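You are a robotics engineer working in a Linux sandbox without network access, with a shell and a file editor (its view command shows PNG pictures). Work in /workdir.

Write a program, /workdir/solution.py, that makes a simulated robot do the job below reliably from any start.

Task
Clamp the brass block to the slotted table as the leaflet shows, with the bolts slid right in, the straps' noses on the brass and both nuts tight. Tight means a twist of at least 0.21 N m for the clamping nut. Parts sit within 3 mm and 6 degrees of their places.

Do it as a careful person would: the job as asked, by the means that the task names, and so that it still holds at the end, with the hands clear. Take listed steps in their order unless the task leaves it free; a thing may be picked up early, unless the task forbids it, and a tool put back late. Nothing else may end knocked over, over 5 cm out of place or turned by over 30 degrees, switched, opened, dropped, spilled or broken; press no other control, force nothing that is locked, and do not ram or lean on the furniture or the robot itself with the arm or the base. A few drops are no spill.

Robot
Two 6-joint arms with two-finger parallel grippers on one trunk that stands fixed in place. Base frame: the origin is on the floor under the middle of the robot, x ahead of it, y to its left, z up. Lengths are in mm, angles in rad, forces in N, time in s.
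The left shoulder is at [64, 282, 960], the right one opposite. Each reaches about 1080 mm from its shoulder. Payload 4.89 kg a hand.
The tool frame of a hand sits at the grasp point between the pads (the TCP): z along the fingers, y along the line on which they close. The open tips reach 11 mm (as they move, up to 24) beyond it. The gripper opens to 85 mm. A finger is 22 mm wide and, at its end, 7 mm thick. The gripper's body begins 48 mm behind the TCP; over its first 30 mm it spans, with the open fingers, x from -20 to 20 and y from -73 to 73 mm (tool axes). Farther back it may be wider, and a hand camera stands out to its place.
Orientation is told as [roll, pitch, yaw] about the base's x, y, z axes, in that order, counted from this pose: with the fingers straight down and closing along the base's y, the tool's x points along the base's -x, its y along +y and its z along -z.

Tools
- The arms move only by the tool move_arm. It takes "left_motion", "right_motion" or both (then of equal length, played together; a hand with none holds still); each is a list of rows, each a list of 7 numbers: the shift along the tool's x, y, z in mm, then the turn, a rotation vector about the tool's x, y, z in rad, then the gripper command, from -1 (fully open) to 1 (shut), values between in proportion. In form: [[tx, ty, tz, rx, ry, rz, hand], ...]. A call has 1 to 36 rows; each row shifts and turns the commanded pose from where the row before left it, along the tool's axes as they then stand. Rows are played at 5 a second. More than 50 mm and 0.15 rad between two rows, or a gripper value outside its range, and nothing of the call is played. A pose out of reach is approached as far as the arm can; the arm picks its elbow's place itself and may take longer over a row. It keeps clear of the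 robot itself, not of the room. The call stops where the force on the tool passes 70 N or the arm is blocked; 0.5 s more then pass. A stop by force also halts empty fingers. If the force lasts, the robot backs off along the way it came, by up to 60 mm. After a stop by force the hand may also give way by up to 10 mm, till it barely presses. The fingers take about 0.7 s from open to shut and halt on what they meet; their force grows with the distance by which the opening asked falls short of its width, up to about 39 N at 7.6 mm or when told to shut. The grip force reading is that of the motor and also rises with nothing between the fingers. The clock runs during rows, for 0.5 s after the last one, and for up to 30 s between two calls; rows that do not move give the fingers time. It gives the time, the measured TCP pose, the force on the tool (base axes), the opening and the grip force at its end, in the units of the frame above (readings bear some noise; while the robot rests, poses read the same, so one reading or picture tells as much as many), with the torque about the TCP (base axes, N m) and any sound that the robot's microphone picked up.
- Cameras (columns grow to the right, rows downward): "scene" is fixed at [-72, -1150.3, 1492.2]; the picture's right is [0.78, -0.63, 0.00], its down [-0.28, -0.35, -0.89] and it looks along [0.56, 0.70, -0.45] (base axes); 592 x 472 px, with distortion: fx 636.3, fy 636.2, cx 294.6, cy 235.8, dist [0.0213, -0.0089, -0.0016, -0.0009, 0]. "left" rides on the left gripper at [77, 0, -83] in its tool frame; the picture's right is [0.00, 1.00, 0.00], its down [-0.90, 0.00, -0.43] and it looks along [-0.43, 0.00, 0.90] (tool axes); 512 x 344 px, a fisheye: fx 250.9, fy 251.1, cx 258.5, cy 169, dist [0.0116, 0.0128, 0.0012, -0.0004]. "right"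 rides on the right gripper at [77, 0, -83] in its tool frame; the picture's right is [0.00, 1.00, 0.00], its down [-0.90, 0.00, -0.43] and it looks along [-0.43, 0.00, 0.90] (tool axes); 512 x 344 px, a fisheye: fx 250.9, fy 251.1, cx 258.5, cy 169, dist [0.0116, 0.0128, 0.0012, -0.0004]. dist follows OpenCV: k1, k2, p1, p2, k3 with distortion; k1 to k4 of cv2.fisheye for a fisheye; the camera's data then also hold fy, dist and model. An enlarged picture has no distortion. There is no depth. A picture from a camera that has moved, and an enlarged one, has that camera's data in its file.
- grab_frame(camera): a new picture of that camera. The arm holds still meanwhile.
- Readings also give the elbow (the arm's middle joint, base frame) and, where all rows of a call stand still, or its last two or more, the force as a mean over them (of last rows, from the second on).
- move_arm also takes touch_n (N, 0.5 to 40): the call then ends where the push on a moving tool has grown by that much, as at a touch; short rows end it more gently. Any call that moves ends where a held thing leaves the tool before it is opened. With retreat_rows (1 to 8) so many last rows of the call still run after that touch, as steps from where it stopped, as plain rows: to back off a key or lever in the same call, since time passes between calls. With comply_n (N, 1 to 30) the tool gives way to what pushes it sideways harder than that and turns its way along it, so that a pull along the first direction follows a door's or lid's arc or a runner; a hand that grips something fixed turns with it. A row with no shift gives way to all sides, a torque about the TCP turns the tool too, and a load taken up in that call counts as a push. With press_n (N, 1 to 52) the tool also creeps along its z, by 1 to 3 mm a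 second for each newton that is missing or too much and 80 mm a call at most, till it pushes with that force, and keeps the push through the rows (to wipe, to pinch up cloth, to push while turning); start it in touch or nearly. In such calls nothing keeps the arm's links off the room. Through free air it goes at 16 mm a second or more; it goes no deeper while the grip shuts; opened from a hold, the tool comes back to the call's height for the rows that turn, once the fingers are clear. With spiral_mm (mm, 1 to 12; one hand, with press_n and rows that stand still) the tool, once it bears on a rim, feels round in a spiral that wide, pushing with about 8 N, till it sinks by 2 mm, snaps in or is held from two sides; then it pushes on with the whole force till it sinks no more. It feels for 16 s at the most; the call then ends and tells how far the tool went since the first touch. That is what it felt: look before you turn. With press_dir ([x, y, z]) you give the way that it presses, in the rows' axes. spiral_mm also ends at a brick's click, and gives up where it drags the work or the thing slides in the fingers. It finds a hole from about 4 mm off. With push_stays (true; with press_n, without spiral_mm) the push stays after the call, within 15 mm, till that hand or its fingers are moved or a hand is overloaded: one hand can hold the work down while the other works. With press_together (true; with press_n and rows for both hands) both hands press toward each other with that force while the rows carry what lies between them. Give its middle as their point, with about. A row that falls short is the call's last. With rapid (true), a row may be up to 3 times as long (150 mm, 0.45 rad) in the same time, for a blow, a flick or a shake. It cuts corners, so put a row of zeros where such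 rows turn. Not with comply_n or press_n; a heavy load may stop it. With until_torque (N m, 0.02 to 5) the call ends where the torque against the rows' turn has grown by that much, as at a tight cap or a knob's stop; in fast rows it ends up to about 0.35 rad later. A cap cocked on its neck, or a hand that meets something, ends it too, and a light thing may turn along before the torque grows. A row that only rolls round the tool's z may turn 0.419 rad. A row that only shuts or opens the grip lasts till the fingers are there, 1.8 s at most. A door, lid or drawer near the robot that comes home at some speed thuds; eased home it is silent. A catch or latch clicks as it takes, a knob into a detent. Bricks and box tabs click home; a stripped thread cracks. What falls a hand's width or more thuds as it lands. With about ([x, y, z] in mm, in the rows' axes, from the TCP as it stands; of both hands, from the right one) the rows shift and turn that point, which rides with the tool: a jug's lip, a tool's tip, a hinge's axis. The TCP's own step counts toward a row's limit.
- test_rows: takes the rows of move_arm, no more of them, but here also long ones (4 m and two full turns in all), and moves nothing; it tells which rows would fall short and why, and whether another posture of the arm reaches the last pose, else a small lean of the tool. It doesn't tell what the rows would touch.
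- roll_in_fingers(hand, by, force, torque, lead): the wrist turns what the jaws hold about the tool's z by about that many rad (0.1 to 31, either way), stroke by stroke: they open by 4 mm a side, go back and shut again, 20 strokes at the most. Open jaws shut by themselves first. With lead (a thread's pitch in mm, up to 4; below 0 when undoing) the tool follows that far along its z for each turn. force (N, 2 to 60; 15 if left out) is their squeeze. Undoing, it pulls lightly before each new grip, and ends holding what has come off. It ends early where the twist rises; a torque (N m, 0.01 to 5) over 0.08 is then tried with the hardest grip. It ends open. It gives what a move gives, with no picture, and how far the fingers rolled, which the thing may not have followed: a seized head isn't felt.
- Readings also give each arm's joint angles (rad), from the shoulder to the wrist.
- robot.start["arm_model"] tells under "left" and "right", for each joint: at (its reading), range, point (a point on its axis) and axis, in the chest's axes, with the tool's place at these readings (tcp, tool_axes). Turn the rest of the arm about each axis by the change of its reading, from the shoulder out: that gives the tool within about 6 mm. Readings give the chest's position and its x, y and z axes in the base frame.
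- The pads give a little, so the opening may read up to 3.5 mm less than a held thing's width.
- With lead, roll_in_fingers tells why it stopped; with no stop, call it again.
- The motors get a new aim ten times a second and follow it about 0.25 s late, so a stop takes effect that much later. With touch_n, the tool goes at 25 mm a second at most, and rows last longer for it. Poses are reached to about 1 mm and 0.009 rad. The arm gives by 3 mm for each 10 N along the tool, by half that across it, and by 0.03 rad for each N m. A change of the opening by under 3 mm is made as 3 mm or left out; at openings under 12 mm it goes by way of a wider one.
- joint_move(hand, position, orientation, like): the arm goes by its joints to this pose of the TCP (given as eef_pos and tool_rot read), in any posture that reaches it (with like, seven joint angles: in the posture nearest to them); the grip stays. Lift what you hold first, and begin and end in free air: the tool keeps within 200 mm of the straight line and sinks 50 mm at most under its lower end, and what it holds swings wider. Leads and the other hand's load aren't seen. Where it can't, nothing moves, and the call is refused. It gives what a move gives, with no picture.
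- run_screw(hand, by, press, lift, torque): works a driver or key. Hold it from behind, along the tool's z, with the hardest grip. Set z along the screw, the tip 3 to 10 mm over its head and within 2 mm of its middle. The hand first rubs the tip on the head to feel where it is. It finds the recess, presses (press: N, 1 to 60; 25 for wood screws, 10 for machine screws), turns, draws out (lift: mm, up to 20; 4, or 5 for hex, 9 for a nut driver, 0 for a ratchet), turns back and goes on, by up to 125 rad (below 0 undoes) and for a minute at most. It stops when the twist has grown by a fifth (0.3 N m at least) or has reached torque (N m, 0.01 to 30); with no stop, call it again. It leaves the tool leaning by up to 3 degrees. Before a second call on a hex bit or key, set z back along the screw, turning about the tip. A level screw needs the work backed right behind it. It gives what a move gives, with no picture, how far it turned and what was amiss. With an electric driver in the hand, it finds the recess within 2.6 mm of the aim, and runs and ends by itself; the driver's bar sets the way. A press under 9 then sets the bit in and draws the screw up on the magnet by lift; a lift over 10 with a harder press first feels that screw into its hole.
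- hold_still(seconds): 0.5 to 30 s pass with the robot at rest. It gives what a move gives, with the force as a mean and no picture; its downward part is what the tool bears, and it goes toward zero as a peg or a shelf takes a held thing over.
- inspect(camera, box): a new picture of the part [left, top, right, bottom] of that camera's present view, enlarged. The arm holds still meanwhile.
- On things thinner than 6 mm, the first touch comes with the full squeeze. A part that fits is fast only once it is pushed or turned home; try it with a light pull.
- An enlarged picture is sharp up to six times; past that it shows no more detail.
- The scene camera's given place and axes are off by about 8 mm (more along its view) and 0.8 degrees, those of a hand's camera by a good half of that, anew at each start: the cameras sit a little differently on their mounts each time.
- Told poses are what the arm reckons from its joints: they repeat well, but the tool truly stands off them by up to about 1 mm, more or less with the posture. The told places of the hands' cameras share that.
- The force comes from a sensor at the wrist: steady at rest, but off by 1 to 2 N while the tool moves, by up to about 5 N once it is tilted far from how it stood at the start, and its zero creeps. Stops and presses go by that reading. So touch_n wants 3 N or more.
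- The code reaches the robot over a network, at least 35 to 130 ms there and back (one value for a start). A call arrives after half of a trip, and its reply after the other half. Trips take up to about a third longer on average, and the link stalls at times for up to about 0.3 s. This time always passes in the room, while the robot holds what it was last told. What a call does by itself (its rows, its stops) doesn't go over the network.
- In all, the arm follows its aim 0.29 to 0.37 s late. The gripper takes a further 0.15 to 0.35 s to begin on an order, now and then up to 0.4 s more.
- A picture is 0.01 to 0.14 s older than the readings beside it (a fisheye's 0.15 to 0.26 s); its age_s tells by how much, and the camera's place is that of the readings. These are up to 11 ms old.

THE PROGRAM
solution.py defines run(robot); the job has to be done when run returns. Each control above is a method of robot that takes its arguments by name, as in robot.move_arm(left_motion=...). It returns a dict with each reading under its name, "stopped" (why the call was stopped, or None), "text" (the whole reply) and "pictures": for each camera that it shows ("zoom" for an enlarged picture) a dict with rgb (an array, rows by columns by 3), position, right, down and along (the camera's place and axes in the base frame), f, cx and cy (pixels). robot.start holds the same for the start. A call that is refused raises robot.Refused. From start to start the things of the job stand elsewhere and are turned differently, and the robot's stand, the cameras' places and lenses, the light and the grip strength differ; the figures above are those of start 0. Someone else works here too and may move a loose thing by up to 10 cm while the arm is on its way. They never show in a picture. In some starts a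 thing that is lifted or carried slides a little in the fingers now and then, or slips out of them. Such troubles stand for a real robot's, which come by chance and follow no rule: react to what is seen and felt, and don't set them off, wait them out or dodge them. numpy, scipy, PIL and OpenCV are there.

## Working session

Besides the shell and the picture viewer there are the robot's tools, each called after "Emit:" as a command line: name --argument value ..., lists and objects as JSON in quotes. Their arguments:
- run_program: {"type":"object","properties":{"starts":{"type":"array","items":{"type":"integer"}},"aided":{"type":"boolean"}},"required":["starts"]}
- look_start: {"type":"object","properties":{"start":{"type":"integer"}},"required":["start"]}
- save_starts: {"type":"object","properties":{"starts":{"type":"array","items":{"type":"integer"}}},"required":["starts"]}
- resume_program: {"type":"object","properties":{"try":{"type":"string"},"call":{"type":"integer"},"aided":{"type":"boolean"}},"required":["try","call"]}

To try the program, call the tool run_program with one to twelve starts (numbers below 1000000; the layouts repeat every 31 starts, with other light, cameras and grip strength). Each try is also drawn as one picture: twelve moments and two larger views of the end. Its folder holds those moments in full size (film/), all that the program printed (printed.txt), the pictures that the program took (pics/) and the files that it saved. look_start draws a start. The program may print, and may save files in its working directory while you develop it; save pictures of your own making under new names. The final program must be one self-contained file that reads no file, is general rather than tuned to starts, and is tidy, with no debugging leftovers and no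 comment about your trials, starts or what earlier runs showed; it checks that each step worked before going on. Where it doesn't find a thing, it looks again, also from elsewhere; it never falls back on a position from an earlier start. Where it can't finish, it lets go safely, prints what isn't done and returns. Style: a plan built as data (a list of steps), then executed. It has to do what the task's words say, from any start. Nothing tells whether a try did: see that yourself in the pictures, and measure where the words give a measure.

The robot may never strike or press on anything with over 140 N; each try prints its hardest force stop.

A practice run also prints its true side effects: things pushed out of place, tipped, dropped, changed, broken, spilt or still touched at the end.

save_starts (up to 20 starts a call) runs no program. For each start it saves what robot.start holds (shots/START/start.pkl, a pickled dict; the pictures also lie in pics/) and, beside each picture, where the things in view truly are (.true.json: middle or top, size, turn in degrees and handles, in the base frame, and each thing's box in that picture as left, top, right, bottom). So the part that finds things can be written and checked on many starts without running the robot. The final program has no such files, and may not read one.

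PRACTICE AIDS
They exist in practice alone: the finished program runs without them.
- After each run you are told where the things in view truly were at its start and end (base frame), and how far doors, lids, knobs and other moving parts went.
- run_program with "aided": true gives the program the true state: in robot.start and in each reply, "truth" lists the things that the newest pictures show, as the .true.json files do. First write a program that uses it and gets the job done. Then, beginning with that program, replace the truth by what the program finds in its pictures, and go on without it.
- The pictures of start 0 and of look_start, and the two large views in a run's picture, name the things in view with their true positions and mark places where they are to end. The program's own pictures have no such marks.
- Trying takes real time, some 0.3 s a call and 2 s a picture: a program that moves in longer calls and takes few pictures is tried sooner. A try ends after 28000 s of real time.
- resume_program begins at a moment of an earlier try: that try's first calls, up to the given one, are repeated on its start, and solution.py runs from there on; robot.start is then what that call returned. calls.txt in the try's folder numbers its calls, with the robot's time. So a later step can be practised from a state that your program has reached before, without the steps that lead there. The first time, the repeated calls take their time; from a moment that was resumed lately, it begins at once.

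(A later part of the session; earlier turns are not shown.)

```bash
cd /workdir; cat src/10_shapes.py; cat src/98_dev.py src/97_drop.txt; cat build.sh dv.sh
```

```text
# ------------------------------------------------------------------ the things of the job

TABLE_HEIGHT, SLOT_DEPTH, BOARD_HEIGHT = 26.0, 11.7, 9.0
NEST_FLOOR, PACK_HEIGHT, STRAP_HEIGHT = 10.7, 24.7, 9.9
BOLT_LENGTH, NUT_COLLAR, NUT_HEIGHT = 59.0, 4.0, 13.0
MARK_ALONG, MARK_ACROSS = 82.0, 21.0


def table_shape():
    """Origin in the middle of the top, x along the slot."""
    end, side, pocket, mouth, slot, stop = 126.8, 49.9, 97.0, 12.9, 5.4, 39.1
    solids = [Solid(box((-end, end), (-side, side), (-TABLE_HEIGHT, -SLOT_DEPTH))),
              Solid(box((-stop, stop), (-side, side), (-TABLE_HEIGHT, 0)))]
    edges = []
    for s in (1, -1):
        pin = Solid(lathe([(3, 0), (3, 6.6), (1.6, 8)], 24 * s))
        solids += [pin, Solid(box((-end, end), (mouth * s, side * s), (-TABLE_HEIGHT, 0))),
                   Solid(box((-pocket, pocket), (slot * s, side * s), (-4, 0)))]
        rim = [(end, side), (end, mouth), (pocket, mouth), (pocket, slot), (stop, slot), (stop, -slot),
               (pocket, -slot), (pocket, -mouth), (end, -mouth), (end, -side), (-end, -side)]
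        edges += edges_of(pin) + drawn([(x * s, y * s, 0) for x, y in rim], closed=False)
        edges.append(((end * s, -mouth, -SLOT_DEPTH), (end * s, mouth, -SLOT_DEPTH), Z, Z))
        for t in (1, -1):
            x, y = MARK_ALONG * s, MARK_ACROSS * t
            edges += drawn(oblong(x - 10, x + 10, y - 2.5, y + 2.5, 0))
    return Shape(solids, edges, 2.0)


def board_shape():
    """Origin in the middle of the top; two pairs of rails stand on it."""
    rails = [Solid(box((x - 11, x + 11), (y - 3.3, y + 3.3), (0, 5))) for x in (62, 128) for y in (50, 70)]
    slab = Solid(box((-170, 170), (-92, 92), (-BOARD_HEIGHT, 0)))
    return Shape([slab] + rails, drawn(oblong(-170, 170, -92, 92, 0)) + edges_of(*rails), 3.0)


def leaflet_shape():
    """Origin at the sheet's lower corner nearest the table, x towards its back."""
    wedge = Solid(np.vstack([box((0, 193), (0, -420), (0,)), box((135, 141), (0, -420), (265,))]))
    return Shape([wedge], [edge for edge in edges_of(wedge) if min(edge[0][0], edge[1][0]) < 140], 5.0)


def bolt_shape():
    """Origin under the head, which slides along x and is bevelled for that."""
    head = Solid(np.vstack([box((-8, 8), (-10.7, 10.7), (0, 7.5)), box((-11, 11), (-8.7, 8.7), (0, 5.95))]))
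    shank = Solid(lathe([(3.95, 7.5), (3.95, BOLT_LENGTH - 1.5), (3, BOLT_LENGTH)]))
    return Shape([head, shank], edges_of(head, shank), 1.2)


def plate_shape():
    solids = [Solid(box((-38, 38), (-27, 27), (0, NEST_FLOOR)))]
    edges = edges_of(Solid(box((-38, 38), (-27, 27), (0, 14.7))))
    edges += drawn(oblong(-32.55, 32.55, -22.55, 22.55, NEST_FLOOR))
    for s in (1, -1):
        solids += [Solid(box((32.55 * s, 38 * s), (-27, 27), (0, 14.2))),
                   Solid(box((-38, 38), (22.55 * s, 27 * s), (0, 14.2)))]
        edges += drawn(circle(3.33, NEST_FLOOR, 24 * s, 16)) + drawn(circle(3.33, 0, 24 * s, 16), -Z)
    return Shape(solids, edges, 1.6)


def brass_shape():
    block = Solid(box((-31.8, 31.8), (-21.8, 21.8), (-6.85, 6.85)))
    return Shape([block], edges_of(block), 1.6)


def heel_shape():
    """Origin under the body, from where the tenon, which runs along x, stands out."""
    body = Solid(box((-9.87, 9.87), (-14.85, 14.85), (0, 24.6)))
    tenon = Solid(np.vstack([box((-9.87, 9.87), (-4.9, 4.9), (-2.65, 1)), box((-9.87, 9.87), (-3.8, 3.8), (-3.75,))]))
    edges = [edge for edge in edges_of(tenon) if min(edge[0][2], edge[1][2]) < 0]
    edges += [((-9.87, y, 0), (9.87, y, 0), -Z, np.sign(y) * Y) for y in (-4.9, 4.9)]
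    return Shape([body, tenon], edges_of(body) + edges, 1.1)


def strap_shape():
    """Origin under the hole, the nose towards x."""
    bar = Solid(np.vstack([box((-37.9, 14.2), (-11.9, 11.9), (0, 9.8)), box((28.9,), (-8, 8), (0, 3.9))]))
    return Shape([bar], edges_of(bar) + drawn(circle(4.42, 9.8)) + drawn(circle(4.42, 0), -Z), 1.4)


def nut_shape():
    """Origin under the collar on which the knurled wheel stands."""
    wheel = Solid(lathe([(14.2, NUT_COLLAR), (14.75, NUT_COLLAR + 0.6), (14.75, NUT_HEIGHT - 0.6),
                         (14.2, NUT_HEIGHT)], sides=48))
    collar = Solid(lathe([(8, 0), (8, NUT_COLLAR)]))
    rings = drawn(circle(14.4, NUT_HEIGHT, sides=48)) + drawn(circle(4.42, NUT_HEIGHT))
    flank = edges_of(Solid(lathe([(14.7, NUT_COLLAR + 0.3), (14.7, NUT_HEIGHT - 0.3)], sides=48)))
    flank = [edge for edge in flank if min(edge[0][2], edge[1][2]) < NUT_HEIGHT - 1]
    return Shape([wheel, collar], rings + flank + edges_of(collar) + drawn(circle(4.42, 0), -Z), 1.4)


# name; shape; colour; how many; turns about z that look alike; the directions in it that can point up,
# the proper one first; how far it may lean on an edge; the point and the (axis, width) pairs to grip it
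# by; and how far past that point the fingertips may go
Kind = namedtuple("Kind", "name shape colour count alike rests lean grip_point grips depths")


TABLE, BOARD, LEAFLET = table_shape(), board_shape(), leaflet_shape()
BOLT = Kind("slot bolt", bolt_shape(), "black", 2, 2,
            [Z] + [unit(v - 0.13 * Z) for v in (X, Y)], 0, (0, 0, 30),
            [(level(a), 7.9) for a in np.radians(np.arange(0, 180, 15))], (12, 6, 2, 0, -2))
PLATE = Kind("nest plate", plate_shape(), "blue", 1, 2,
             [Z, Y, -Z], 0.2, (0, 0, 7.3), [(Y, 54), (X, 76)], (4.5, 2.5, 0.5, -1.5))
BRASS = Kind("brass block", brass_shape(), "brass", 1, 2,
             [Z, Y], 0.2, (0, 0, 0), [(Y, 44), (X, 64)], (4, 1.5, 0, -1.5))
HEEL = Kind("heel block", heel_shape(), "red", 2, 2,
            [Z, X, Y, -Z], 0.35, (0, 0, 12.3), [(Y, 30), (X, 20)], (6, 3, 0, -3))
STRAP = Kind("strap clamp", strap_shape(), "black", 2, 1,
             [Z, X, Y, -Y, -Z], 0, (-7, 0, 4.9), [(Y, 24), (Z, 10)], (3, 1.5, 0))
NUT = Kind("clamping nut", nut_shape(), "steel", 2, 24,
           [Z, unit(Z + 0.45 * X), unit(Z + X), X, -Z], 0, (0, 0, 8.5), [(Y, 29)], (5.5, 3.5, 1.5, 0, -1.5))
KINDS = (PLATE, HEEL, BRASS, STRAP, NUT, BOLT)


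def fingertip(gap):
    """How far the tips stand beyond the TCP at this opening."""
    return float(np.interp(gap, (0, 17, 30.5, 42.4, 51.3, 64.5, 85.3), (24.1, 24.2, 23.6, 22.4, 20.9, 17.8, 11)))


def hand_shape(gap):
    """What the hand hides from its own camera."""
    tip, inner = fingertip(gap), gap / 2 - 0.3
    solids = [Solid(box((-20, 20), (-45, 45), (-120, -48)))]
    for s in (1, -1):
        solids += [Solid(box((-11.5, 11.5), (inner * s, (inner + 8.5) * s), (tip - 40, tip + 0.5))),
                   Solid(box((-8.5, 8.5), (inner * s, (inner + 15) * s), (tip - 40, tip - 5))),
                   Solid(np.vstack([box((-17, 17), (inner * s, (inner + 33) * s), (tip - 37, tip - 55)),
                                    box((-20, 20), (5 * s, 76 * s), (-90,))]))]
    return Shape(solids, [], 1.0)


import pickle,time,os,traceback
np.set_printoptions(precision=2,suppress=True,linewidth=200)
TRUTH=[None]; LOG=[]; OUT=open('dev.txt','w'); JOB=[]; NC=[0]
def say(*a): print(*a,file=OUT,flush=True)
class Spy:
    def __init__(s,r): s.r=r; s.start=r.start; s.Refused=r.Refused
    def __getattr__(s,n):
        f=getattr(s.r,n)
        def g(**k):
            out=f(**k); NC[0]+=1
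            if n=='inspect' and out.get('truth'): TRUTH[0]=out['truth']
            if 'thud' in out['text'].lower() or 'crack' in out['text'].lower() or 'spiral_mm' in k or (out.get('stopped') and not k.get('touch_n') and not k.get('until_torque')): say('   TEXT',[l for l in out['text'].split('\n') if not l.startswith(('left_','right_','chest','time_s'))])
            return out
        return g
_pic=Arm.picture
def picture(self,point,radius):
    v=_pic(self,point,radius); v.side=self.side; v.tool=self.tool; v.gap=self.gap; v.raw=np.clip(v.rgb/self.gains,0,255).round().astype(np.uint8); v.n=len(LOG); LOG.append((v.side,v.raw,v.f,v.centre,v.T.copy(),v.tool,v.gap)); return v
Arm.picture=picture
_play=Arm.play
def play(self,poses,**o):
    st=_play(self,poses,**o)
    if o or len(poses)<6 or st: 
        d=offset(self.aim,self.tool)
        say('   #%d'%NC[0],self.side[0],len(poses)-1,{k:v for k,v in o.items() if k!='press_dir'} or '',(st or '')[:24],'miss',d[:3],(d[3:]*1000).round().astype(int),'z %.1f'%self.tool[2,3],'F',self.force,'gap',self.gap)
    return st
Arm.play=play
FITS=[]
_refine=refine
import sys
def refine(shape,T,views,*a,**k):
    f=_refine(shape,T,views,*a,**k); who=sys._getframe(1).f_code.co_name
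    if who in('pick','measure','sight','inspect','resting','examine','review'):
        d=offset(T,f.T); FITS.append(tile(who,shape,f,views[0],a[2] if len(a)>2 else ()))
        say(' ',who,'v%d'%views[0].n,'%.2f/%.2f'%(f.score,f.weakest),'at',f.T[:3,3],'moved',d[:3],np.degrees(d[3:]))
    return f
def wrap(cls,name,fmt=None):
    f=getattr(cls,name)
    def g(self,*a,**k):
        r=f(self,*a,**k)
        if fmt: say(' ',name,fmt(self,a,r))
        return r
    setattr(cls,name,g)
mv=lambda s,a,m: m and ('%.1f'%m.cost,m.arm.side,'final' if m.final else 'stage',m.end is not None and str(m.end[:3,3].round())+' up %.1f'%m.end[2,2],'slant %.0f'%np.degrees(np.arccos(np.clip(-m.grasp[2,2],-1,1))),int(m.width),int(m.opening))
wrap(Planner,'from_rest',mv); wrap(Planner,'from_hand',mv); wrap(Planner,'anyhow',mv)
wrap(Job,'lower',lambda s,a,r:'over %.2f'%r)
wrap(Hold,'measure',lambda s,a,r:s.grip[:3,3])
def tile(who,sh,f,v,scr,size=256):
    c=v.project(apply(f.T,sh.middle)[None])[0]; r=sh.radius*v.scale(f.T[:3,3])*1.1
    if sh is TABLE: c=np.array([256,256.]); r=256
    k=size/(2*r); M=np.array([[k,0,size/2-k*c[0]],[0,k,size/2-k*c[1]]])
    im=cv2.warpAffine(v.raw,M,(size,size),flags=cv2.INTER_CUBIC)
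    for p in np.rint(v.outline(sh,f.T,scr)[1]*k+M[:,2]).astype(int):
        if 0<=p[0]<size and 0<=p[1]<size: im[p[1],p[0]]=(0,255,255)
    cv2.putText(im,'%s v%d %.2f'%(who,v.n,f.score),(3,12),0,.42,(255,255,0)); return im
def dump(sc):
    pickle.dump(LOG,open('log.pkl','wb'))
    pickle.dump(state(sc),open('scene.pkl','wb'))
    if FITS: np.save('tiles.npy',np.array(FITS))
    import resource; u=resource.getrusage(resource.RUSAGE_SELF); say('cpu',u.ru_utime,'MB',u.ru_maxrss//1024)
def state(sc):
    return dict(table=sc.table,board=sc.board,leaflet=sc.leaflet,bench=sc.bench,parts=[(p.kind.name,p.T) for p in sc.parts],seats=[p.seat for p in sc.parts],clutter=sc.clutter>0,bare=sc.bare,mounts=[a.mount for a in sc.arms],gains=[a.gains for a in sc.arms],aims=[a.aim for a in sc.arms],openings=[a.opening for a in sc.arms])
def restore(sc,d):
    sc.table,sc.board,sc.leaflet,sc.bench=d['table'],d['board'],d['leaflet'],d['bench']
    for p,(n,T),seat in zip(sc.parts,d['parts'],d['seats']): p.T,p.seat=T,seat and seat.replace('brass block','brass')
    sc.clutter=d['clutter']*np.float32(CLUTTER_HEIGHT); sc.bare=d['bare']
    for a,m,g,aim,o in zip(sc.arms,d['mounts'],d['gains'],d['aims'],d['openings']): a.mount,a.gains,a.aim,a.opening=m,g,aim,o
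_advance=Job.advance
def advance(self,step):
    say('==',step.name,'call',NC[0],'t',max(a.state['time_s'] for a in self.scene.arms)); pickle.dump(state(self.scene),open('state%d.pkl'%NC[0],'wb'))
    return _advance(self,step)
Job.advance=advance
def resumed(robot,run,state_file):
    s=int(run.split('start')[-1]); base=pickle.load(open('/workdir/shots/%d/start.pkl'%s,'rb'))
    spy=Spy(robot); now=robot.start; spy.start=base
    job=Job(spy)
    for a in job.scene.arms: a.state=now
    restore(job.scene,pickle.load(open('/workdir/runs/%s/%s'%(run,state_file),'rb')))
    return job

_sw=Wrench.swing
def swing(self,to,rate,pitch=0.,**o):
    r=_sw(self,to,rate,pitch,**o)
    if o: say('  swing',o,'STOP' if r else '','%.2f'%(self.angle-self.first),self.arm.twist,self.arm.force,'grip',self.arm.state[self.arm.side+'_grasp_force'],self.arm.gap)
    return r
Wrench.swing=swing
wrap(Wrench,'borne',lambda s,a,r:'%.2f grip %.0f'%(r,s.arm.state[s.arm.side+'_grasp_force']))
_rec=Job.recover
def recover(self,step):
    say('!! TROUBLE',sys.exc_info()[1],'call',NC[0]); return _rec(self,step)
Job.recover=recover
_fp=Scene.find_parts
def find_parts(self,views,*k):
    was=[p for p in self.parts if p.T is None]; t=time.process_time(); _fp(self,views,*k)
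    say('  found',len(k),'v%d-%d'%(views[0].n,views[-1].n) if views else '','%.0fs'%(time.process_time()-t),' '.join(p.kind.name[:2]+('-' if p.T is None else '%d,%d'%tuple(p.middle[:2])+('' if p.T[2,2]>.95 else '/%.1f'%p.T[2,2])) for p in was))
Scene.find_parts=find_parts
_study=Scene.study; REC=[]
_recognise=recognise
def recognise(*a,**k):
    f=_recognise(*a,**k); REC.append(f and round(float(f.score),2)); REC[:]=REC[-9:]; return f
def true_of(kind):
    tr=TRUTH[0]; tr=(tr['things'] if isinstance(tr,dict) else tr) or []
    return [np.array(t.get('centre') or t.get('top')) for t in tr if t['name']==kind.name]
def study(self,part):
    at=part.middle; REC.clear(); n=len(LOG); t=time.process_time(); r=_study(self,part); at=part.middle if r else at
    near=min(true_of(part.kind),key=lambda c:np.linalg.norm(c-at),default=None)
    say('  study',part.kind.name[:5],'v%d'%n,REC,'%.0fs'%(time.process_time()-t),'OK' if r else 'NO',at.round(1),part.T[2,:3].round(2) if r else '','' if near is None else 'true %s'%(near-at).round(0)); return r
Scene.study=study
_ini=Job.__init__
def ini(self,robot): _ini(self,robot); JOB.append(self)
Job.__init__=ini
_run=run
_travel=Scene.travel; DROPPED=Counter(); RNG=[]
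import json; CFG=json.load(open('/workdir/tmp/drop.json'))
def travel(self,arm,end,held=None,load=None):
    if not RNG: RNG.append(np.random.default_rng(int(abs(self.arms[0].lens['position'][0]*1000+self.arms[0].lens['f']*1e4))+CFG.get('seed',0)))
    rng=RNG[0]
    if held is not None and DROPPED[id(held)]<CFG.get('times',1) and JOB[0].final:
        DROPPED[id(held)]+=1
        if rng.random()<CFG['p'].get(held.kind.name[:2],0):
            tall=max([59 if p.kind is BOLT else 30 for p in self.parts if p is not held and p.seat is None],default=0)
            path=arm.route(self.terrain(held,least=BOARD_HEIGHT+tall),end,load); k=max(3,int(len(path)*rng.uniform(.1,.95)))
            arm.follow(path[:k],still=1); up=arm.nearest(shifted(arm.aim,(12+rng.uniform(0,15))*Z)); arm.follow([up],still=1)
            for _ in range(20):
                c=apply(up,(0,0,22)); R=spin(level(rng.uniform(0,6.28))*rng.uniform(.2,1.0)); T=pose(R@up[:3,:3],c+R@(up[:3,3]-c)); ter=self.terrain(held)
                if arm.reaches(T[None],15)[0] and arm.body_room(ter,T[None],85)[0]>5 and ter.room(T[None],load,ter.far)[0]>3 and -T[2,2]>.45: arm.follow(arm.between(up,T),still=2); break
            say('!! DEVDROP',held.kind.name,apply(arm.aim,(0,0,22)).round()); arm.set_fingers(min(arm.gap+25,85)); arm.follow(arm.between(arm.aim,up),still=1); arm.set_fingers(0)
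            raise Trouble('dev drop')
    return _travel(self,arm,end,held,load)
Scene.travel=travel
_bring=Job.bring; Job.final=False
def bring(self,step,move):
    self.final=move.final
    try: return _bring(self,step,move)
    finally: self.final=False
Job.bring=bring
if CFG.get('noscrew'):
    PLAN[-2:]=[s._replace(drive=lambda *a:None) for s in PLAN[-2:]]
    _inp=Job.in_place
    Job.in_place=lambda s,st,T: _inp(s,st,shifted(T,-7.2*Z) if st.kind is NUT else T)
#!/bin/bash
cd /workdir
cat src/[0-8]*.py > solution.py
case "$1" in
 "") ;;
 d) cat src/98_dev.py src/97_drop.txt src/99_a.py >> solution.py;;
 rd) cat src/98_dev.py src/97_drop.txt src/99_r.py >> solution.py;;
 *) cat src/98_dev.py src/99_$1.py >> solution.py;;
esac
python3 -m py_compile solution.py && wc -l solution.py
#!/bin/bash
# dv.sh start [grep-pattern]
d=$(ls -d /workdir/runs/*_start$1 | tail -1)
sed 's/np.float64//g; s/np.int64//g; s/  */ /g; s/\[ /[/g; s/ \]/]/g; s/stopped in row/ROW/; s/(right h*//; s/(left h*//' $d/dev.txt | tr -d "'" | grep -E "${2:-.}"
```

```bash
cd /workdir; for r in 025_start5 025_start15 025_start10 014_start2; do echo "=== $r"; sed 's/np.float64//g; s/np.int64//g; s/  */ /g; s/\[ /[/g; s/ \]/]/g' runs/$r/dev.txt | grep -B9 -A2 "TEXT.*left the tool" | cut -c1-230; done | head -120; head -5 runs/027_start43/calls.txt
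```

```text
=== 025_start5
 review v118 0.76/0.69 at [775.96 -281.48 840.96] moved [0.31 0.02 0.] [-0. 0. 1.77]
== screw the second nut tight call 703 t 1323.8
 resting v124 0.67/0.58 at [745.93 -0.49 789.39] moved [-0.09 0.21 0.] [-0. -0. 3.72]
 from_rest ('0.0', 'right', 'final', '[777. -376. 841.] up 1.0', 'slant 0', 29, 43)
 pick v126 0.68/0.53 at [745.65 -0.6 789.39] moved [-0.29 -0.11 -0.] [-0. 0. 2.92]
 #714 r 3 miss [0.5 0.09 -0.62] [-1 -6 0] z 847.3 F [0.2 1.6 0.2] gap 43.2
 #715 r 3 miss [0.75 -0.01 -0.37] [-2 -2 0] z 848.3 F [1.2 2.2 0.4] gap 43.2
 #716 r 11 {'touch_n': 5.0} miss [0.05 -0.5 0.34] [-1 4 0] z 816.4 F [0.4 1.5 0.3] gap 43.2
 #717 r 1 miss [0.05 -0.5 0.44] [-1 4 0] z 816.5 F [0.5 1.6 0.9] gap 29.6
 TEXT ["right joints allow a turn about the tool's z of: [2.967, -2.967]", 'stopped in row 8 (right hand): the held thing left the tool; the commanded pose is now the measured one']
 #719 r 24 stopped in row 8 (right miss [0. 0. 0.] [0 0 0] z 852.3 F [0.4 2.3 1.2] gap 0.0
!! TROUBLE the right arm was stopped on its way (stopped in row 8 (right hand): the held thing left the tool; the commanded pose is now the measured one) call 719
--
 review v288 0.78/0.73 at [775.98 -281.8 840.93] moved [0. -0.06 0.] [0. 0. 0.18]
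== screw the second nut tight call 1428 t 2861.3
 resting v294 0.69/0.58 at [747.03 -1.19 789.39] moved [0.14 0.08 0.] [-0. -0. 0.15]
 from_rest ('0.0', 'right', 'final', '[777. -377. 841.] up 1.0', 'slant 0', 29, 43)
 pick v296 0.68/0.50 at [746.93 -1.27 789.39] moved [-0.1 -0.08 -0.] [0. 0. 3.09]
 #1439 r 3 miss [1.24 -1.56 0.28] [-2 -1 -3] z 848.3 F [1. 2.4 1.] gap 43.6
 #1440 r 3 miss [1.02 -1. 0.43] [0 2 0] z 848.2 F [0.7 2.3 0.1] gap 43.6
 #1441 r 11 {'touch_n': 5.0} miss [-0.03 0.67 -0.96] [2 3 3] z 815.1 F [0.2 1.6 1.1] gap 43.6
 #1442 r 1 miss [-0.03 0.57 -0.76] [2 3 3] z 815.3 F [0.1 1.5 1.3] gap 30.0
 TEXT ["right joints allow a turn about the tool's z of: [3.142, -2.967]", 'stopped in row 8 (right hand): the held thing left the tool; the commanded pose is now the measured one']
 #1444 r 24 stopped in row 8 (right miss [0. 0. 0.] [0 0 0] z 849.8 F [0. 2.1 1.2] gap 0.0
!! TROUBLE the right arm was stopped on its way (stopped in row 8 (right hand): the held thing left the tool; the commanded pose is now the measured one) call 1444
=== 025_start15
 #321 l 1 miss [0.98 -0.32 0.05] [0 -2 3] z 816.7 F [0.5 0.5 1.] gap 37.2
== stand the second heel block at its marks call 323 t 678.0
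 resting v66 0.63/0.51 at [832.36 65.81 797.9] moved [0.47 0.19 0.01] [-0. 0. -0.36]
 from_rest ('6.5', 'right', 'stage', '[752. -96. 783.] up 1.0', 'slant 45', 30, 44)
 pick v70 0.87/0.76 at [832.47 66.39 798.46] moved [0.12 0.58 0.56] [-0.13 -0.23 0.27]
 #341 r 3 miss [-1.6 0.94 -2.27] [-2 -1 4] z 837.6 F [-0.7 -1. 1.2] gap 44.5
 #342 r 3 miss [-1.8 1.31 -2.21] [-4 -6 2] z 837.5 F [-1. -1.1 1.2] gap 44.5
 #343 r 11 {'touch_n': 5.0} miss [-0.43 -0.21 0.49] [-1 -5 -2] z 815.3 F [-1. -0.5 1.5] gap 44.5
 #344 r 1 miss [-0.43 -0.31 -0.21] [-4 4 0] z 814.6 F [-1. -1.4 1.7] gap 30.0
 TEXT ["right joints allow a turn about the tool's z of: [3.84, -2.094]", 'stopped in row 7 (right hand): the held thing left the tool; the commanded pose is now the measured one']
 #346 r 25 stopped in row 7 (right miss [0. 0. 0.] [0 0 0] z 862.9 F [-1.1 -0.6 1.1] gap 0.0
!! TROUBLE the right arm was stopped on its way (stopped in row 7 (right hand): the held thing left the tool; the commanded pose is now the measured one) call 346
--
 #581 r 1 miss [-0.39 -0.11 -0.02] [3 2 -2] z 808.7 F [-0.4 0.4 0.4] gap 35.7
== screw the first nut tight call 583 t 1190.7
 resting v122 0.75/0.64 at [753.05 -91.78 779.02] moved [0.09 0.2 0.] [-0. 0. -1.77]
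 from_rest ('0.0', 'right', 'final', '[816. -200. 840.] up 1.0', 'slant 0', 29, 43)
 pick v124 0.75/0.62 at [753.54 -91.81 779.02] moved [0.49 -0.03 -0.] [-0. 0. -1.55]
 #594 r 3 miss [-0.18 0.32 0.13] [1 5 2] z 838.3 F [0.1 -0.1 -0.3] gap 43.3
 #595 r 3 miss [0.38 -0.47 -0.16] [-3 -1 2] z 837.4 F [-0.2 -0.3 -0.3] gap 43.3
 #596 r 11 {'touch_n': 5.0} miss [0.56 -0.19 -0.39] [-3 -6 1] z 805.3 F [0. 0.5 0.1] gap 43.3
 #597 r 1 miss [0.56 -0.19 -0.29] [-3 -6 1] z 805.4 F [-0.1 0.4 -0.2] gap 30.0
 TEXT ["right joints allow a turn about the tool's z of: [2.967, -2.967]", 'stopped in row 6 (right hand): the held thing left the tool; the commanded pose is now the measured one']
 #599 r 13 stopped in row 6 (right miss [0. 0. 0.] [0 0 0] z 883.0 F [-0.1 -0.1 -0.1] gap 0.0
!! TROUBLE the right arm was stopped on its way (stopped in row 6 (right hand): the held thing left the tool; the commanded pose is now the measured one) call 599
--
 resting v189 0.74/0.68 at [753.64 -35.67 793.72] moved [0.04 0.04 0.] [0.2 -1.34 -0.03]
 from_rest None
 from_rest None
 anyhow ('0.1', 'left', 'stage', False, 'slant 90', 29, 36)
 pick v193 0.56/0.45 at [753.21 -37.11 793.79] moved [-0.43 -1.44 0.06] [-0.03 -0.01 -0.46]
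 #973 l 3 miss [-0.55 -0.05 -1.66] [-5 -2 -6] z 843.0 F [-0.1 0.6 0.2] gap 35.3
 #974 l 3 miss [0.03 -0.02 -1.39] [0 2 -1] z 844.1 F [-0.7 1.1 0.4] gap 35.3
 #975 l 11 {'touch_n': 5.0} miss [0.88 0.52 0.38] [5 4 5] z 812.3 F [0. 1.1 0.9] gap 35.3
 #976 l 1 miss [0.88 0.52 0.58] [5 4 5] z 812.5 F [-0.3 1.1 0.5] gap 29.3
 TEXT ["left joints allow a turn about the tool's z of: [2.094, -3.84]", 'stopped in row 6 (left hand): the held thing left the tool; the commanded pose is now the measured one']
 #978 l 11 stopped in row 6 (left h miss [0. 0. 0.] [0 0 0] z 854.5 F [-0.2 0.6 0.5] gap 0.0
 #980 l 36 {'touch_n': 4.0} stopped in row 36 (left miss [0.47 -0.13 -0.06] [0 0 0] z 816.2 F [-0.3 0.4 0.9] gap 0.0
=== 025_start10
 #180 r 1 miss [-0.84 0.39 0.17] [-2 6 -7] z 848.7 F [-0.3 0.7 -0.5] gap 50.8
 examine v41 0.85/0.62 at [733.79 -266.68 823.58] moved [-0.42 0.19 -0.] [-0. 0. -0.36]
== stand the first heel block at its marks call 184 t 377.6
 resting v42 0.82/0.72 at [790.63 -23.06 793.34] moved [-0. -0. -0.] [-0.02 -0.05 -0.]
 from_rest ('0.4', 'right', 'final', '[733. -349. 806.] up 1.0', 'slant 0', 30, 44)
 pick v44 0.86/0.76 at [790.63 -23.16 793.33] moved [0. -0.1 -0.01] [-0.01 -0.01 0.1]
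 #195 r 3 miss [0.94 0.27 -1.53] [-6 2 -6] z 854.5 F [0.3 0.4 -0.1] gap 44.0
 #196 r 11 {'touch_n': 5.0} miss [-0.05 0.44 -0.] [1 -1 2] z 822.8 F [-0.1 0.4 -0.1] gap 44.0
 #197 r 1 miss [-0.15 0.34 -0.1] [4 2 2] z 822.7 F [-0.2 -0.3 -0.4] gap 30.0
 TEXT ["right joints allow a turn about the tool's z of: [1.571, -4.363]", 'stopped in row 13 (right hand): the held thing left the tool; the commanded pose is now the measured one']
 #199 r 22 stopped in row 13 (right miss [0. 0. 0.] [0 0 0] z 897.4 F [0.2 0.8 -0.8] gap 0.0
!! TROUBLE the right arm was stopped on its way (stopped in row 13 (right hand): the held thing left the tool; the commanded pose is now the measured one) call 199
=== 014_start2
!! TROUBLE the clamping nut is not where it was call 486
== screw the second nut tight call 487 t 839.6
 found [('cl', '[705. -86. 796.]', (1.0))]
 resting v90 0.70/0.62 at [705.31 -86.25 790.51] moved [0.18 0.16 0.] [-0. -0. 1.27]
 from_rest ('0.0', 'right', 'final', '[781. -363. 842.]', 'up 1.0', 'slant 0', 29, 43)
 pick v92 0.69/0.54 at [705.53 -86.61 790.51] moved [0.22 -0.36 -0.] [-0. 0. 2.1]
 #516 r 3 miss [-1.36 0.11 -0.16] [-5 3 7] z 849.1 F [-0.7 -0.6 -0.5] gap 43.2
 #517 r 10 {'touch_n': 5.0} miss [0.17 -0.29 -0.08] [-2 1 3] z 817.1 F [-0.4 -0.4 -0.6] gap 43.2
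 #518 r 1 miss [0.17 -0.29 0.02] [-2 1 3] z 817.2 F [-0.2 -0.5 -0.3] gap 29.9
 TEXT ["right joints allow a turn about the tool's z of: [2.967, -3.142]", 'head pan, tilt: [-0.168, 0.754]', 'stopped in row 15 (right hand): the held thing left the tool; the commanded pose is now the measured one']
 #520 r 22 stopped in row 15 (right miss [0. 0. 0.] [0 0 0] z 901.5 F [-0.4 -0.7 -0.5] gap 0.0
!! TROUBLE the right arm was stopped on its way (stopped in row 15 (right hand): the held thing left the tool; the commanded pose is now the measured one) call 520
1 2.8 s move_arm
2 8.0 s move_arm
3 9.2 s hold_still
4 9.3 s inspect
5 10.4 s move_arm
```

```bash
cd /workdir; cat src/00_head.py src/20_vision.py
```

```text
"""Clamps the brass block to the slotted table, in the order that the leaflet shows.

The parts are found by fitting their outlines to the pictures of the hand cameras. Each one is
fetched (set down and taken afresh where it lies badly or too far away), measured in the fingers,
put in by touch and checked by sight. Lengths are in mm, angles in rad, poses are 4 x 4 matrices.
"""
import copy
import functools
import itertools
from collections import Counter, namedtuple

import cv2
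import numpy as np
from scipy.spatial import ConvexHull
from scipy.spatial.transform import Rotation

X, Y, Z = np.eye(3)


class Trouble(Exception):
    """A step did not go as it should."""


# ------------------------------------------------------------------ geometry

def unit(v):
    return v / np.maximum(np.linalg.norm(v, axis=-1, keepdims=True), 1e-12)


def ramp(value, zero, one):
    return np.clip((value - zero) / (one - zero), 0, 1)


def spin(rotvec):
    return Rotation.from_rotvec(rotvec).as_matrix()


def rotvec(R):
    return Rotation.from_matrix(R).as_rotvec()


def pose(R=np.eye(3), p=(0, 0, 0)):
    T = np.eye(4)
    T[:3, :3], T[:3, 3] = R, p
    return T


def inv(T):
    return pose(T[:3, :3].T, -T[:3, :3].T @ T[:3, 3])


def apply(T, points):
    return np.asarray(points, float) @ T[:3, :3].T + T[:3, 3]


def shifted(T, by):
    return pose(T[:3, :3], T[:3, 3] + by)


def backed(tool, by):
    return tool @ pose(p=(0, 0, -by))


def nudged(T, step):
    """T shifted by step[:3] and turned about its own origin by step[3:], both in base axes."""
    return pose(spin(step[3:]) @ T[:3, :3], T[:3, 3] + step[:3])


def offset(A, B):
    """The step that takes A to B."""
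    return np.r_[B[:3, 3] - A[:3, 3], rotvec(B[:3, :3] @ A[:3, :3].T)]


def angle(a, b):
    return float(np.arccos(np.clip(unit(a) @ unit(b), -1, 1)))


def aligning(a, b):
    """The least turn that takes direction a to direction b."""
    axis = np.cross(a, b)
    if np.linalg.norm(axis) < 1e-9:
        axis = np.cross(a, X if abs(unit(a)[0]) < 0.9 else Y)
    return spin(unit(axis) * angle(a, b))


def aligned(T, own, direction):
    """T, turned as little as brings its own axis into that direction."""
    return pose(aligning(T[:3, :3] @ own, direction) @ T[:3, :3], T[:3, 3])


def heading(v):
    return float(np.arctan2(v[1], v[0]))


def level(a):
    return np.array([np.cos(a), np.sin(a), 0.0])


def box(xs, ys, zs):
    return np.array(list(itertools.product(xs, ys, zs)), float)


def lattice(x, y, step=20):
    """Points in a plane, up to x and y either way."""
    return box(np.arange(-x, x + 1, step), np.arange(-y, y + 1, step), (0,))


def circle(r, z, x=0.0, sides=24):
    a = np.arange(sides) * 2 * np.pi / sides
    return np.c_[x + r * np.cos(a), r * np.sin(a), np.full(sides, float(z))]


def lathe(profile, x=0.0, sides=24):
    return np.vstack([circle(r, z, x, sides) for r, z in profile])


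class Solid:
    """A convex body, given by its corners."""

    def __init__(self, corners):
        self.hull = ConvexHull(corners)
        self.corners = self.hull.points[self.hull.vertices]
        self.planes = np.unique(self.hull.equations.round(5) + 0.0, axis=0)
        self.middle = (self.corners.min(0) + self.corners.max(0)) / 2
        self.radius = np.linalg.norm(self.corners - self.middle, axis=1).max()

    def edges(self):
        hull = self.hull
        for i, neighbours in enumerate(hull.neighbors):
            for j in neighbours:
                n, m = hull.equations[i, :3], hull.equations[j, :3]
                if j > i and n @ m < 0.99999:
                    a, b = np.intersect1d(hull.simplices[i], hull.simplices[j])
                    yield hull.points[a], hull.points[b], n, m

    def outside(self, points):
        """How far outside the points are, at least; below 0 inside."""
        return (points @ self.planes[:, :3].T + self.planes[:, 3]).max(-1)

    def hides(self, points, eye, margin):
        """Which points the body, grown by margin, hides from the eye."""
        ray = eye - points
        length = np.linalg.norm(ray, axis=1)
        ray = ray / length[:, None]
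        hidden = np.zeros(len(points), bool)
        near = np.linalg.norm(np.cross(self.middle - points, ray), axis=1) < self.radius + 2 * abs(margin)
        if near.any():
            rate = ray[near] @ self.planes[:, :3].T
            rate[np.abs(rate) < 1e-9] = 1e-9
            t = (margin - self.planes[:, 3] - points[near] @ self.planes[:, :3].T) / rate
            enter = np.where(rate < 0, t, 0.3).max(1)
            leave = np.where(rate > 0, t, np.inf).min(1)
            hidden[near] = (np.maximum(enter, 0.3) < leave) & (enter < length[near])
        return hidden


class Shape:
    """A body made of convex solids, with points along the edges that show in pictures.

    An edge is (end, end, normal, normal); it shows where one of its two faces does, and on a
    rounded surface only as the outline.
    """

    def __init__(self, solids, edges, spacing):
        self.solids = solids
        self.corners = np.vstack([s.corners for s in solids])
        self.middle = (self.corners.min(0) + self.corners.max(0)) / 2
        self.radius = np.linalg.norm(self.corners - self.middle, axis=1).max()
        rows = []
        for a, b, n, m in edges:
            a, b = np.asarray(a, float), np.asarray(b, float)
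            count = max(1, round(np.linalg.norm(b - a) / spacing))
            rows += [np.r_[a + (b - a) * (k + 0.5) / count, unit(b - a), n, m] for k in range(count)]
        rows = np.array(rows).reshape(-1, 4, 3)
        self.points, self.tangents, self.first, self.second = rows.transpose(1, 0, 2)
        bend = (self.first * self.second).sum(1)
        self.rounded = (bend > 0.95) & (bend < 0.99999)
        self.roughly = functools.cache(lambda way: self.showing(self.middle + 300 * unit(np.array(way, float)))[::2])

    def hides(self, points, eye, margin):
        return np.any([s.hides(points, eye, margin) for s in self.solids], axis=0)

    def showing(self, eye):
        """Indices of the edge points that show to an eye given in the shape's own frame."""
        ray = unit(eye - self.points)
        a, b = (self.first * ray).sum(1), (self.second * ray).sum(1)
        facing = np.where(self.rounded, a * b < 0, np.maximum(a, b) > 0.06)
        index = np.flatnonzero(facing & (np.abs((self.tangents * ray).sum(1)) < 0.97))
        return index[~self.hides(self.points[index], eye, -0.12)]

    def outside(self, points):
        return np.min([s.outside(points) for s in self.solids], axis=0)


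def drawn(corners, normal=Z, closed=True):
    """The edges of a figure that lies in one face."""
    pairs = list(zip(corners, list(corners[1:]) + [corners[0]]))
    return [(a, b, normal, normal) for a, b in (pairs if closed else pairs[:-1])]


def oblong(x0, x1, y0, y1, z):
    return [(x0, y0, z), (x1, y0, z), (x1, y1, z), (x0, y1, z)]


def edges_of(*solids):
    return [edge for solid in solids for edge in solid.edges()]


# ------------------------------------------------------------------ fitting outlines to pictures

Fit = namedtuple("Fit", "T score weakest merit")
Matches = namedtuple("Matches", "points normals pixels weights")


class View:
    """An undistorted picture, its camera's pose and the bodies that may stand in the way."""

    def __init__(self, picture, T, screens=(), gains=1.0):
        self.rgb = np.asarray(picture["rgb"] * gains, np.float32)
        self.f = picture["f"]
        self.centre = np.array([picture["cx"], picture["cy"]])
        self.T = T
        self.screens = list(screens)
        self.cache, self.novel = {}, 1

    @property
    def eye(self):
        return self.T[:3, 3]

    def project(self, points):
        local = (points - self.eye) @ self.T[:3, :3]
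        return self.f * local[..., :2] / np.maximum(local[..., 2:], 1.0) + self.centre

    def rays(self, pixels):
        flat = (np.asarray(pixels, float) - self.centre) / self.f
        return np.concatenate([flat, np.ones_like(flat[..., :1])], -1) @ self.T[:3, :3].T

    def at_height(self, pixels, z):
        rays = self.rays(pixels)
        return self.eye + rays * (z - self.eye[2]) / rays[..., 2:]

    def scale(self, point):
        """Pixels to the mm at that point."""
        return self.f / max((point - self.eye) @ self.T[:3, 2], 1.0)

    def blurred(self, sigma):
        if sigma not in self.cache:
            self.cache[sigma] = cv2.GaussianBlur(self.rgb, (0, 0), sigma)
        return self.cache[sigma]

    def painted(self, rgb):
        """The same view with other pixels."""
        view = copy.copy(self)
        view.rgb, view.cache = np.asarray(rgb, np.float32), {}
        return view

    def apart_from(self, bodies):
        """The same view, whose edge maps leave out the edges of these bodies."""
        view = self.painted(self.rgb)
        view.novel = np.ones(self.rgb.shape[:2], np.uint8)
        for shape, T in bodies:
            _, pixels, normals = self.outline(shape, T, [body for body in bodies if body[1] is not T])
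            for middle, half in zip(pixels, self.scale(T[:3, 3]) * normals[:, ::-1] * (1, -1)):
                cv2.line(view.novel, np.rint(middle - half).astype(int), np.rint(middle + half).astype(int), 0, 6)
        return view

    def edge_maps(self, slack):
        """For each of twelve directions, how plain (0 to 255) an edge across it is, within slack pixels."""
        if ("edges", slack) not in self.cache:
            image = self.blurred(1.0)
            dy, dx = np.gradient(image, axis=(0, 1))
            xx, xy, yy = (dx * dx).sum(2), (dx * dy).sum(2), (dy * dy).sum(2)
            contrast = np.sqrt(xx + yy) * 1.3 / (1.6 + 0.02 * cv2.erode(image.mean(2), np.ones((5, 5))))
            ridge = self.novel * contrast > 0.8 * cv2.dilate(contrast, np.ones((3, 3)))
            plain, twice = ridge * contrast ** 2 / (contrast ** 2 + 2), np.arctan2(2 * xy, xx - yy)
            disc = cv2.getStructuringElement(cv2.MORPH_ELLIPSE, (2 * slack + 1,) * 2)
            maps = [cv2.dilate(plain * ramp(np.cos(twice - k * np.pi / 6), 0.6, 0.9), disc) for k in range(12)]
            self.cache["edges", slack] = np.uint8([255 * cv2.GaussianBlur(m, (0, 0), 0.5 + slack / 2) for m in maps])
        return self.cache["edges", slack]

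    def colours(self, pixels, sigma=1.0):
        grid = np.asarray(pixels, np.float32)
        flat = grid.reshape(-1, grid.shape[-2], 2)
        found = cv2.remap(self.blurred(sigma), flat, None, cv2.INTER_LINEAR, borderMode=cv2.BORDER_REPLICATE)
        return found.reshape(grid.shape[:-1] + (3,))

    def cover(self, bodies):
        """The pixels on which these bodies show."""
        mask = np.zeros(self.rgb.shape[:2], np.uint8)
        for shape, T in bodies:
            for solid in shape.solids:
                corners = np.clip(self.project(apply(T, solid.corners)), -30000, 30000)
                cv2.fillConvexPoly(mask, cv2.convexHull(np.rint(corners).astype(np.int32)), 1)
        return mask > 0

    def sees(self, points, screens=()):
        pixels = self.project(points)
        clear = ((pixels > 4) & (pixels < np.array(self.rgb.shape[1::-1]) - 5)).all(1)
        for shape, T in self.screens + list(screens):
            if clear.any():
                back = inv(T)
                clear[clear] = ~shape.hides(apply(back, points[clear]), apply(back, self.eye), 0.7)
        return clear

    def outline(self, shape, T, screens=(), rough=False):
        """The shape's edge points that show here: their places, pixels and normals in the picture."""
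        eye = apply(inv(T), self.eye)
        if rough:
            index = shape.roughly(tuple(np.rint(6 * unit(eye - shape.middle)).astype(int)))
        else:
            index = shape.showing(eye)
            index = index[self.sees(apply(T, shape.points[index]), screens)]
        points, tangents = apply(T, shape.points[index]), shape.tangents[index] @ T[:3, :3].T
        pixels = self.project(points)
        along = unit(self.project(points + 0.1 * tangents) - pixels)
        return points, pixels, np.c_[-along[:, 1], along[:, 0]]

    def contrast(self, pixels, normals, steps, sigma):
        """How sharply the colour changes across the edge, at steps along its normal; 1 is plain to see."""
        along = np.c_[normals[:, 1], -normals[:, 0]]
        line = pixels[:, None] + steps[None, :, None] * normals[:, None]
        profile = np.mean([self.colours(line + k * sigma * along[:, None], sigma) for k in (-2, 0, 2)], axis=0)
        slope = np.linalg.norm(np.gradient(profile, steps, axis=1), axis=2) * np.hypot(sigma, 0.8)
        return slope / (1.6 + 0.02 * profile.mean(2).min(1, keepdims=True))

    def match(self, shape, T, reach, screens=()):
        """For each edge point the picture's likeliest edge within reach (mm) of it."""
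        points, pixels, normals = self.outline(shape, T, screens)
        if len(points) < 4:
            return None
        span = max(reach * self.scale(points.mean(0)), 2.5)
        sigma = 1.0 if span < 9 else 2.0
        steps = np.linspace(-span, span, 2 * int(np.ceil(span / (0.7 * sigma))) + 1)
        contrast = self.contrast(pixels, normals, steps, sigma)
        before, here, after = contrast[:, :-2], contrast[:, 1:-1], contrast[:, 2:]
        merit = np.where((here >= before) & (here > after), here / (here + 2.5), 0)
        best = (merit * np.exp(-1.2 * (steps[1:-1] / span) ** 2)).argmax(1)
        each = np.arange(len(points)), best
        fine = 0.5 * (before - after)[each] / np.minimum((before - 2 * here + after)[each], -1e-6)
        shift = steps[best + 1] + np.clip(fine, -0.5, 0.5) * (steps[1] - steps[0])
        weights = np.where(merit[each] > 0, here[each] ** 2 / (here[each] ** 2 + 2.0), 0)
        return Matches(points, normals, pixels + shift[:, None] * normals, weights)

    def misfit(self, points, found):
        """How far (mm) each point lies off its edge, and the direction in which moving it helps."""
        local = (points - self.eye) @ self.T[:3, :3]
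        gradient = np.c_[found.normals, -(found.normals * local[:, :2]).sum(1) / local[:, 2]]
        size = np.linalg.norm(gradient, axis=1)
        miss = ((found.pixels - self.project(points)) * found.normals).sum(1) * local[:, 2] / self.f
        return miss / size, gradient / size[:, None] @ self.T[:3, :3].T


def judged(shape, T, views, screens=(), play=0.0):
    """How well the pictures confirm the shape's outline, with that much play for views that may be off.

    score is the share confirmed, weakest that of the worst side, and merit also counts the length.
    """
    good, bearings = np.zeros((2, 0))
    for view in views:
        found = view.match(shape, T, 1.2 + 2 * play, screens)
        if found:
            miss, _ = view.misfit(found.points, found)
            slack = 0.3 + play + 0.7 / view.scale(T[:3, 3])
            x, y, _ = (found.points - apply(T, shape.middle)).T
            good = np.r_[good, found.weights * np.exp(-(miss / slack) ** 2)]
            bearings = np.r_[bearings, np.arctan2(y, x)]
    weakest = min((side.sum() + 1) / (len(side) + 2) for side in np.array_split(good[bearings.argsort()], 8))
    return Fit(T, good.sum() / (len(good) + 5), weakest, good.sum() - 0.35 * len(good))


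def refine(shape, T, views, reaches=(3, 2, 1.2, 0.8), prior=None, screens=()):
    """Moves the shape till its edges lie on those of the pictures.

    prior is (pose, axes, spreads): where it is believed to be, and how surely along and about these axes.
    """
    believed, axes, spreads = prior or (T, np.eye(3), (20, 20, 20, 0.5, 0.5, 0.5))
    stiffness = np.kron(np.eye(2), axes.T) / np.array(spreads, float)[:, None]
    for reach in reaches:
        back = inv(T)
        matched = [(view, view.match(shape, T, reach, screens)) for view in views]
        matched = [(view, found, apply(back, found.points)) for view, found in matched if found]
        for width in (1.0, 0.5, 0.3):
            H = stiffness.T @ stiffness
            b = H @ offset(T, believed)
            for view, found, own in matched:
                points = apply(T, own)
                miss, gradient = view.misfit(points, found)
                J = np.c_[gradient, np.cross(points - T[:3, 3], gradient)]
                noise = 0.25 + 0.15 * reach + 0.5 / view.scale(T[:3, 3])
                weights = found.weights / (1 + (miss / (width * reach)) ** 2) ** 2 / noise ** 2
                H, b = H + J.T @ (J * weights[:, None]), b + J.T @ (weights * miss)
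            T = nudged(T, np.linalg.solve(H, b))
    return judged(shape, T, views, screens, max(reaches[-1] - 1, 0))


def lying_flat(T, spread=20.0):
    return T, np.eye(3), (spread, spread, spread, 1e-3, 1e-3, 0.3)


def standing(T, axes=np.eye(3)):
    """The belief that a body can only be a little off T, and only in the plane of the first two axes."""
    return T, axes, (3, 3, 0.02, 1e-4, 1e-4, 0.1)


def calibrate(shape, T, views, screens=()):
    """Corrects the views of one hand camera, which all show the shape; gives the correction and the fit."""
    stiffness = 1 / np.array([30, 30, 30, 0.005, 0.005, 0.3, 6, 6, 8, 0.012, 0.012, 0.012]) ** 2
    correction = np.eye(4)
    poses = [refine(shape, T, [view], (12, 8, 5, 3), lying_flat(T), screens).T for view in views]
    for reach, widths in [(2, (20, 8, 3, 1)), (3, (2, 1))] + [(r, (r, r / 2, r / 3)) for r in (2, 1.4, 1, 0.8)]:
        matched = [(view, view.match(shape, P, reach, screens), inv(P)) for view, P in zip(views, poses)]
        matched = [(view, found, apply(back, found.points)) for view, found, back in matched if found]
        for width in widths:
            H, b = np.diag(stiffness), stiffness * np.r_[np.zeros(6), offset(correction, np.eye(4))]
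            for view, found, own in matched:
                points, axes = apply(T, own), view.T[:3, :3]
                miss, gradient = view.misfit(points, found)
                J = np.c_[gradient, np.cross(points - T[:3, 3], gradient),
                          -gradient @ axes, -np.cross(points - view.eye, gradient) @ axes]
                weights = found.weights / (1 + (miss / width) ** 2) ** 2
                H, b = H + J.T @ (J * weights[:, None]), b + J.T @ (weights * miss)
            step = np.linalg.solve(H, b)
            T, change = nudged(T, step[:6]), pose(spin(step[9:]), step[6:9])
            correction = correction @ change
            for view in views:
                view.T = view.T @ change
        poses = [T] * len(views)
    return correction, judged(shape, T, views, screens)
```

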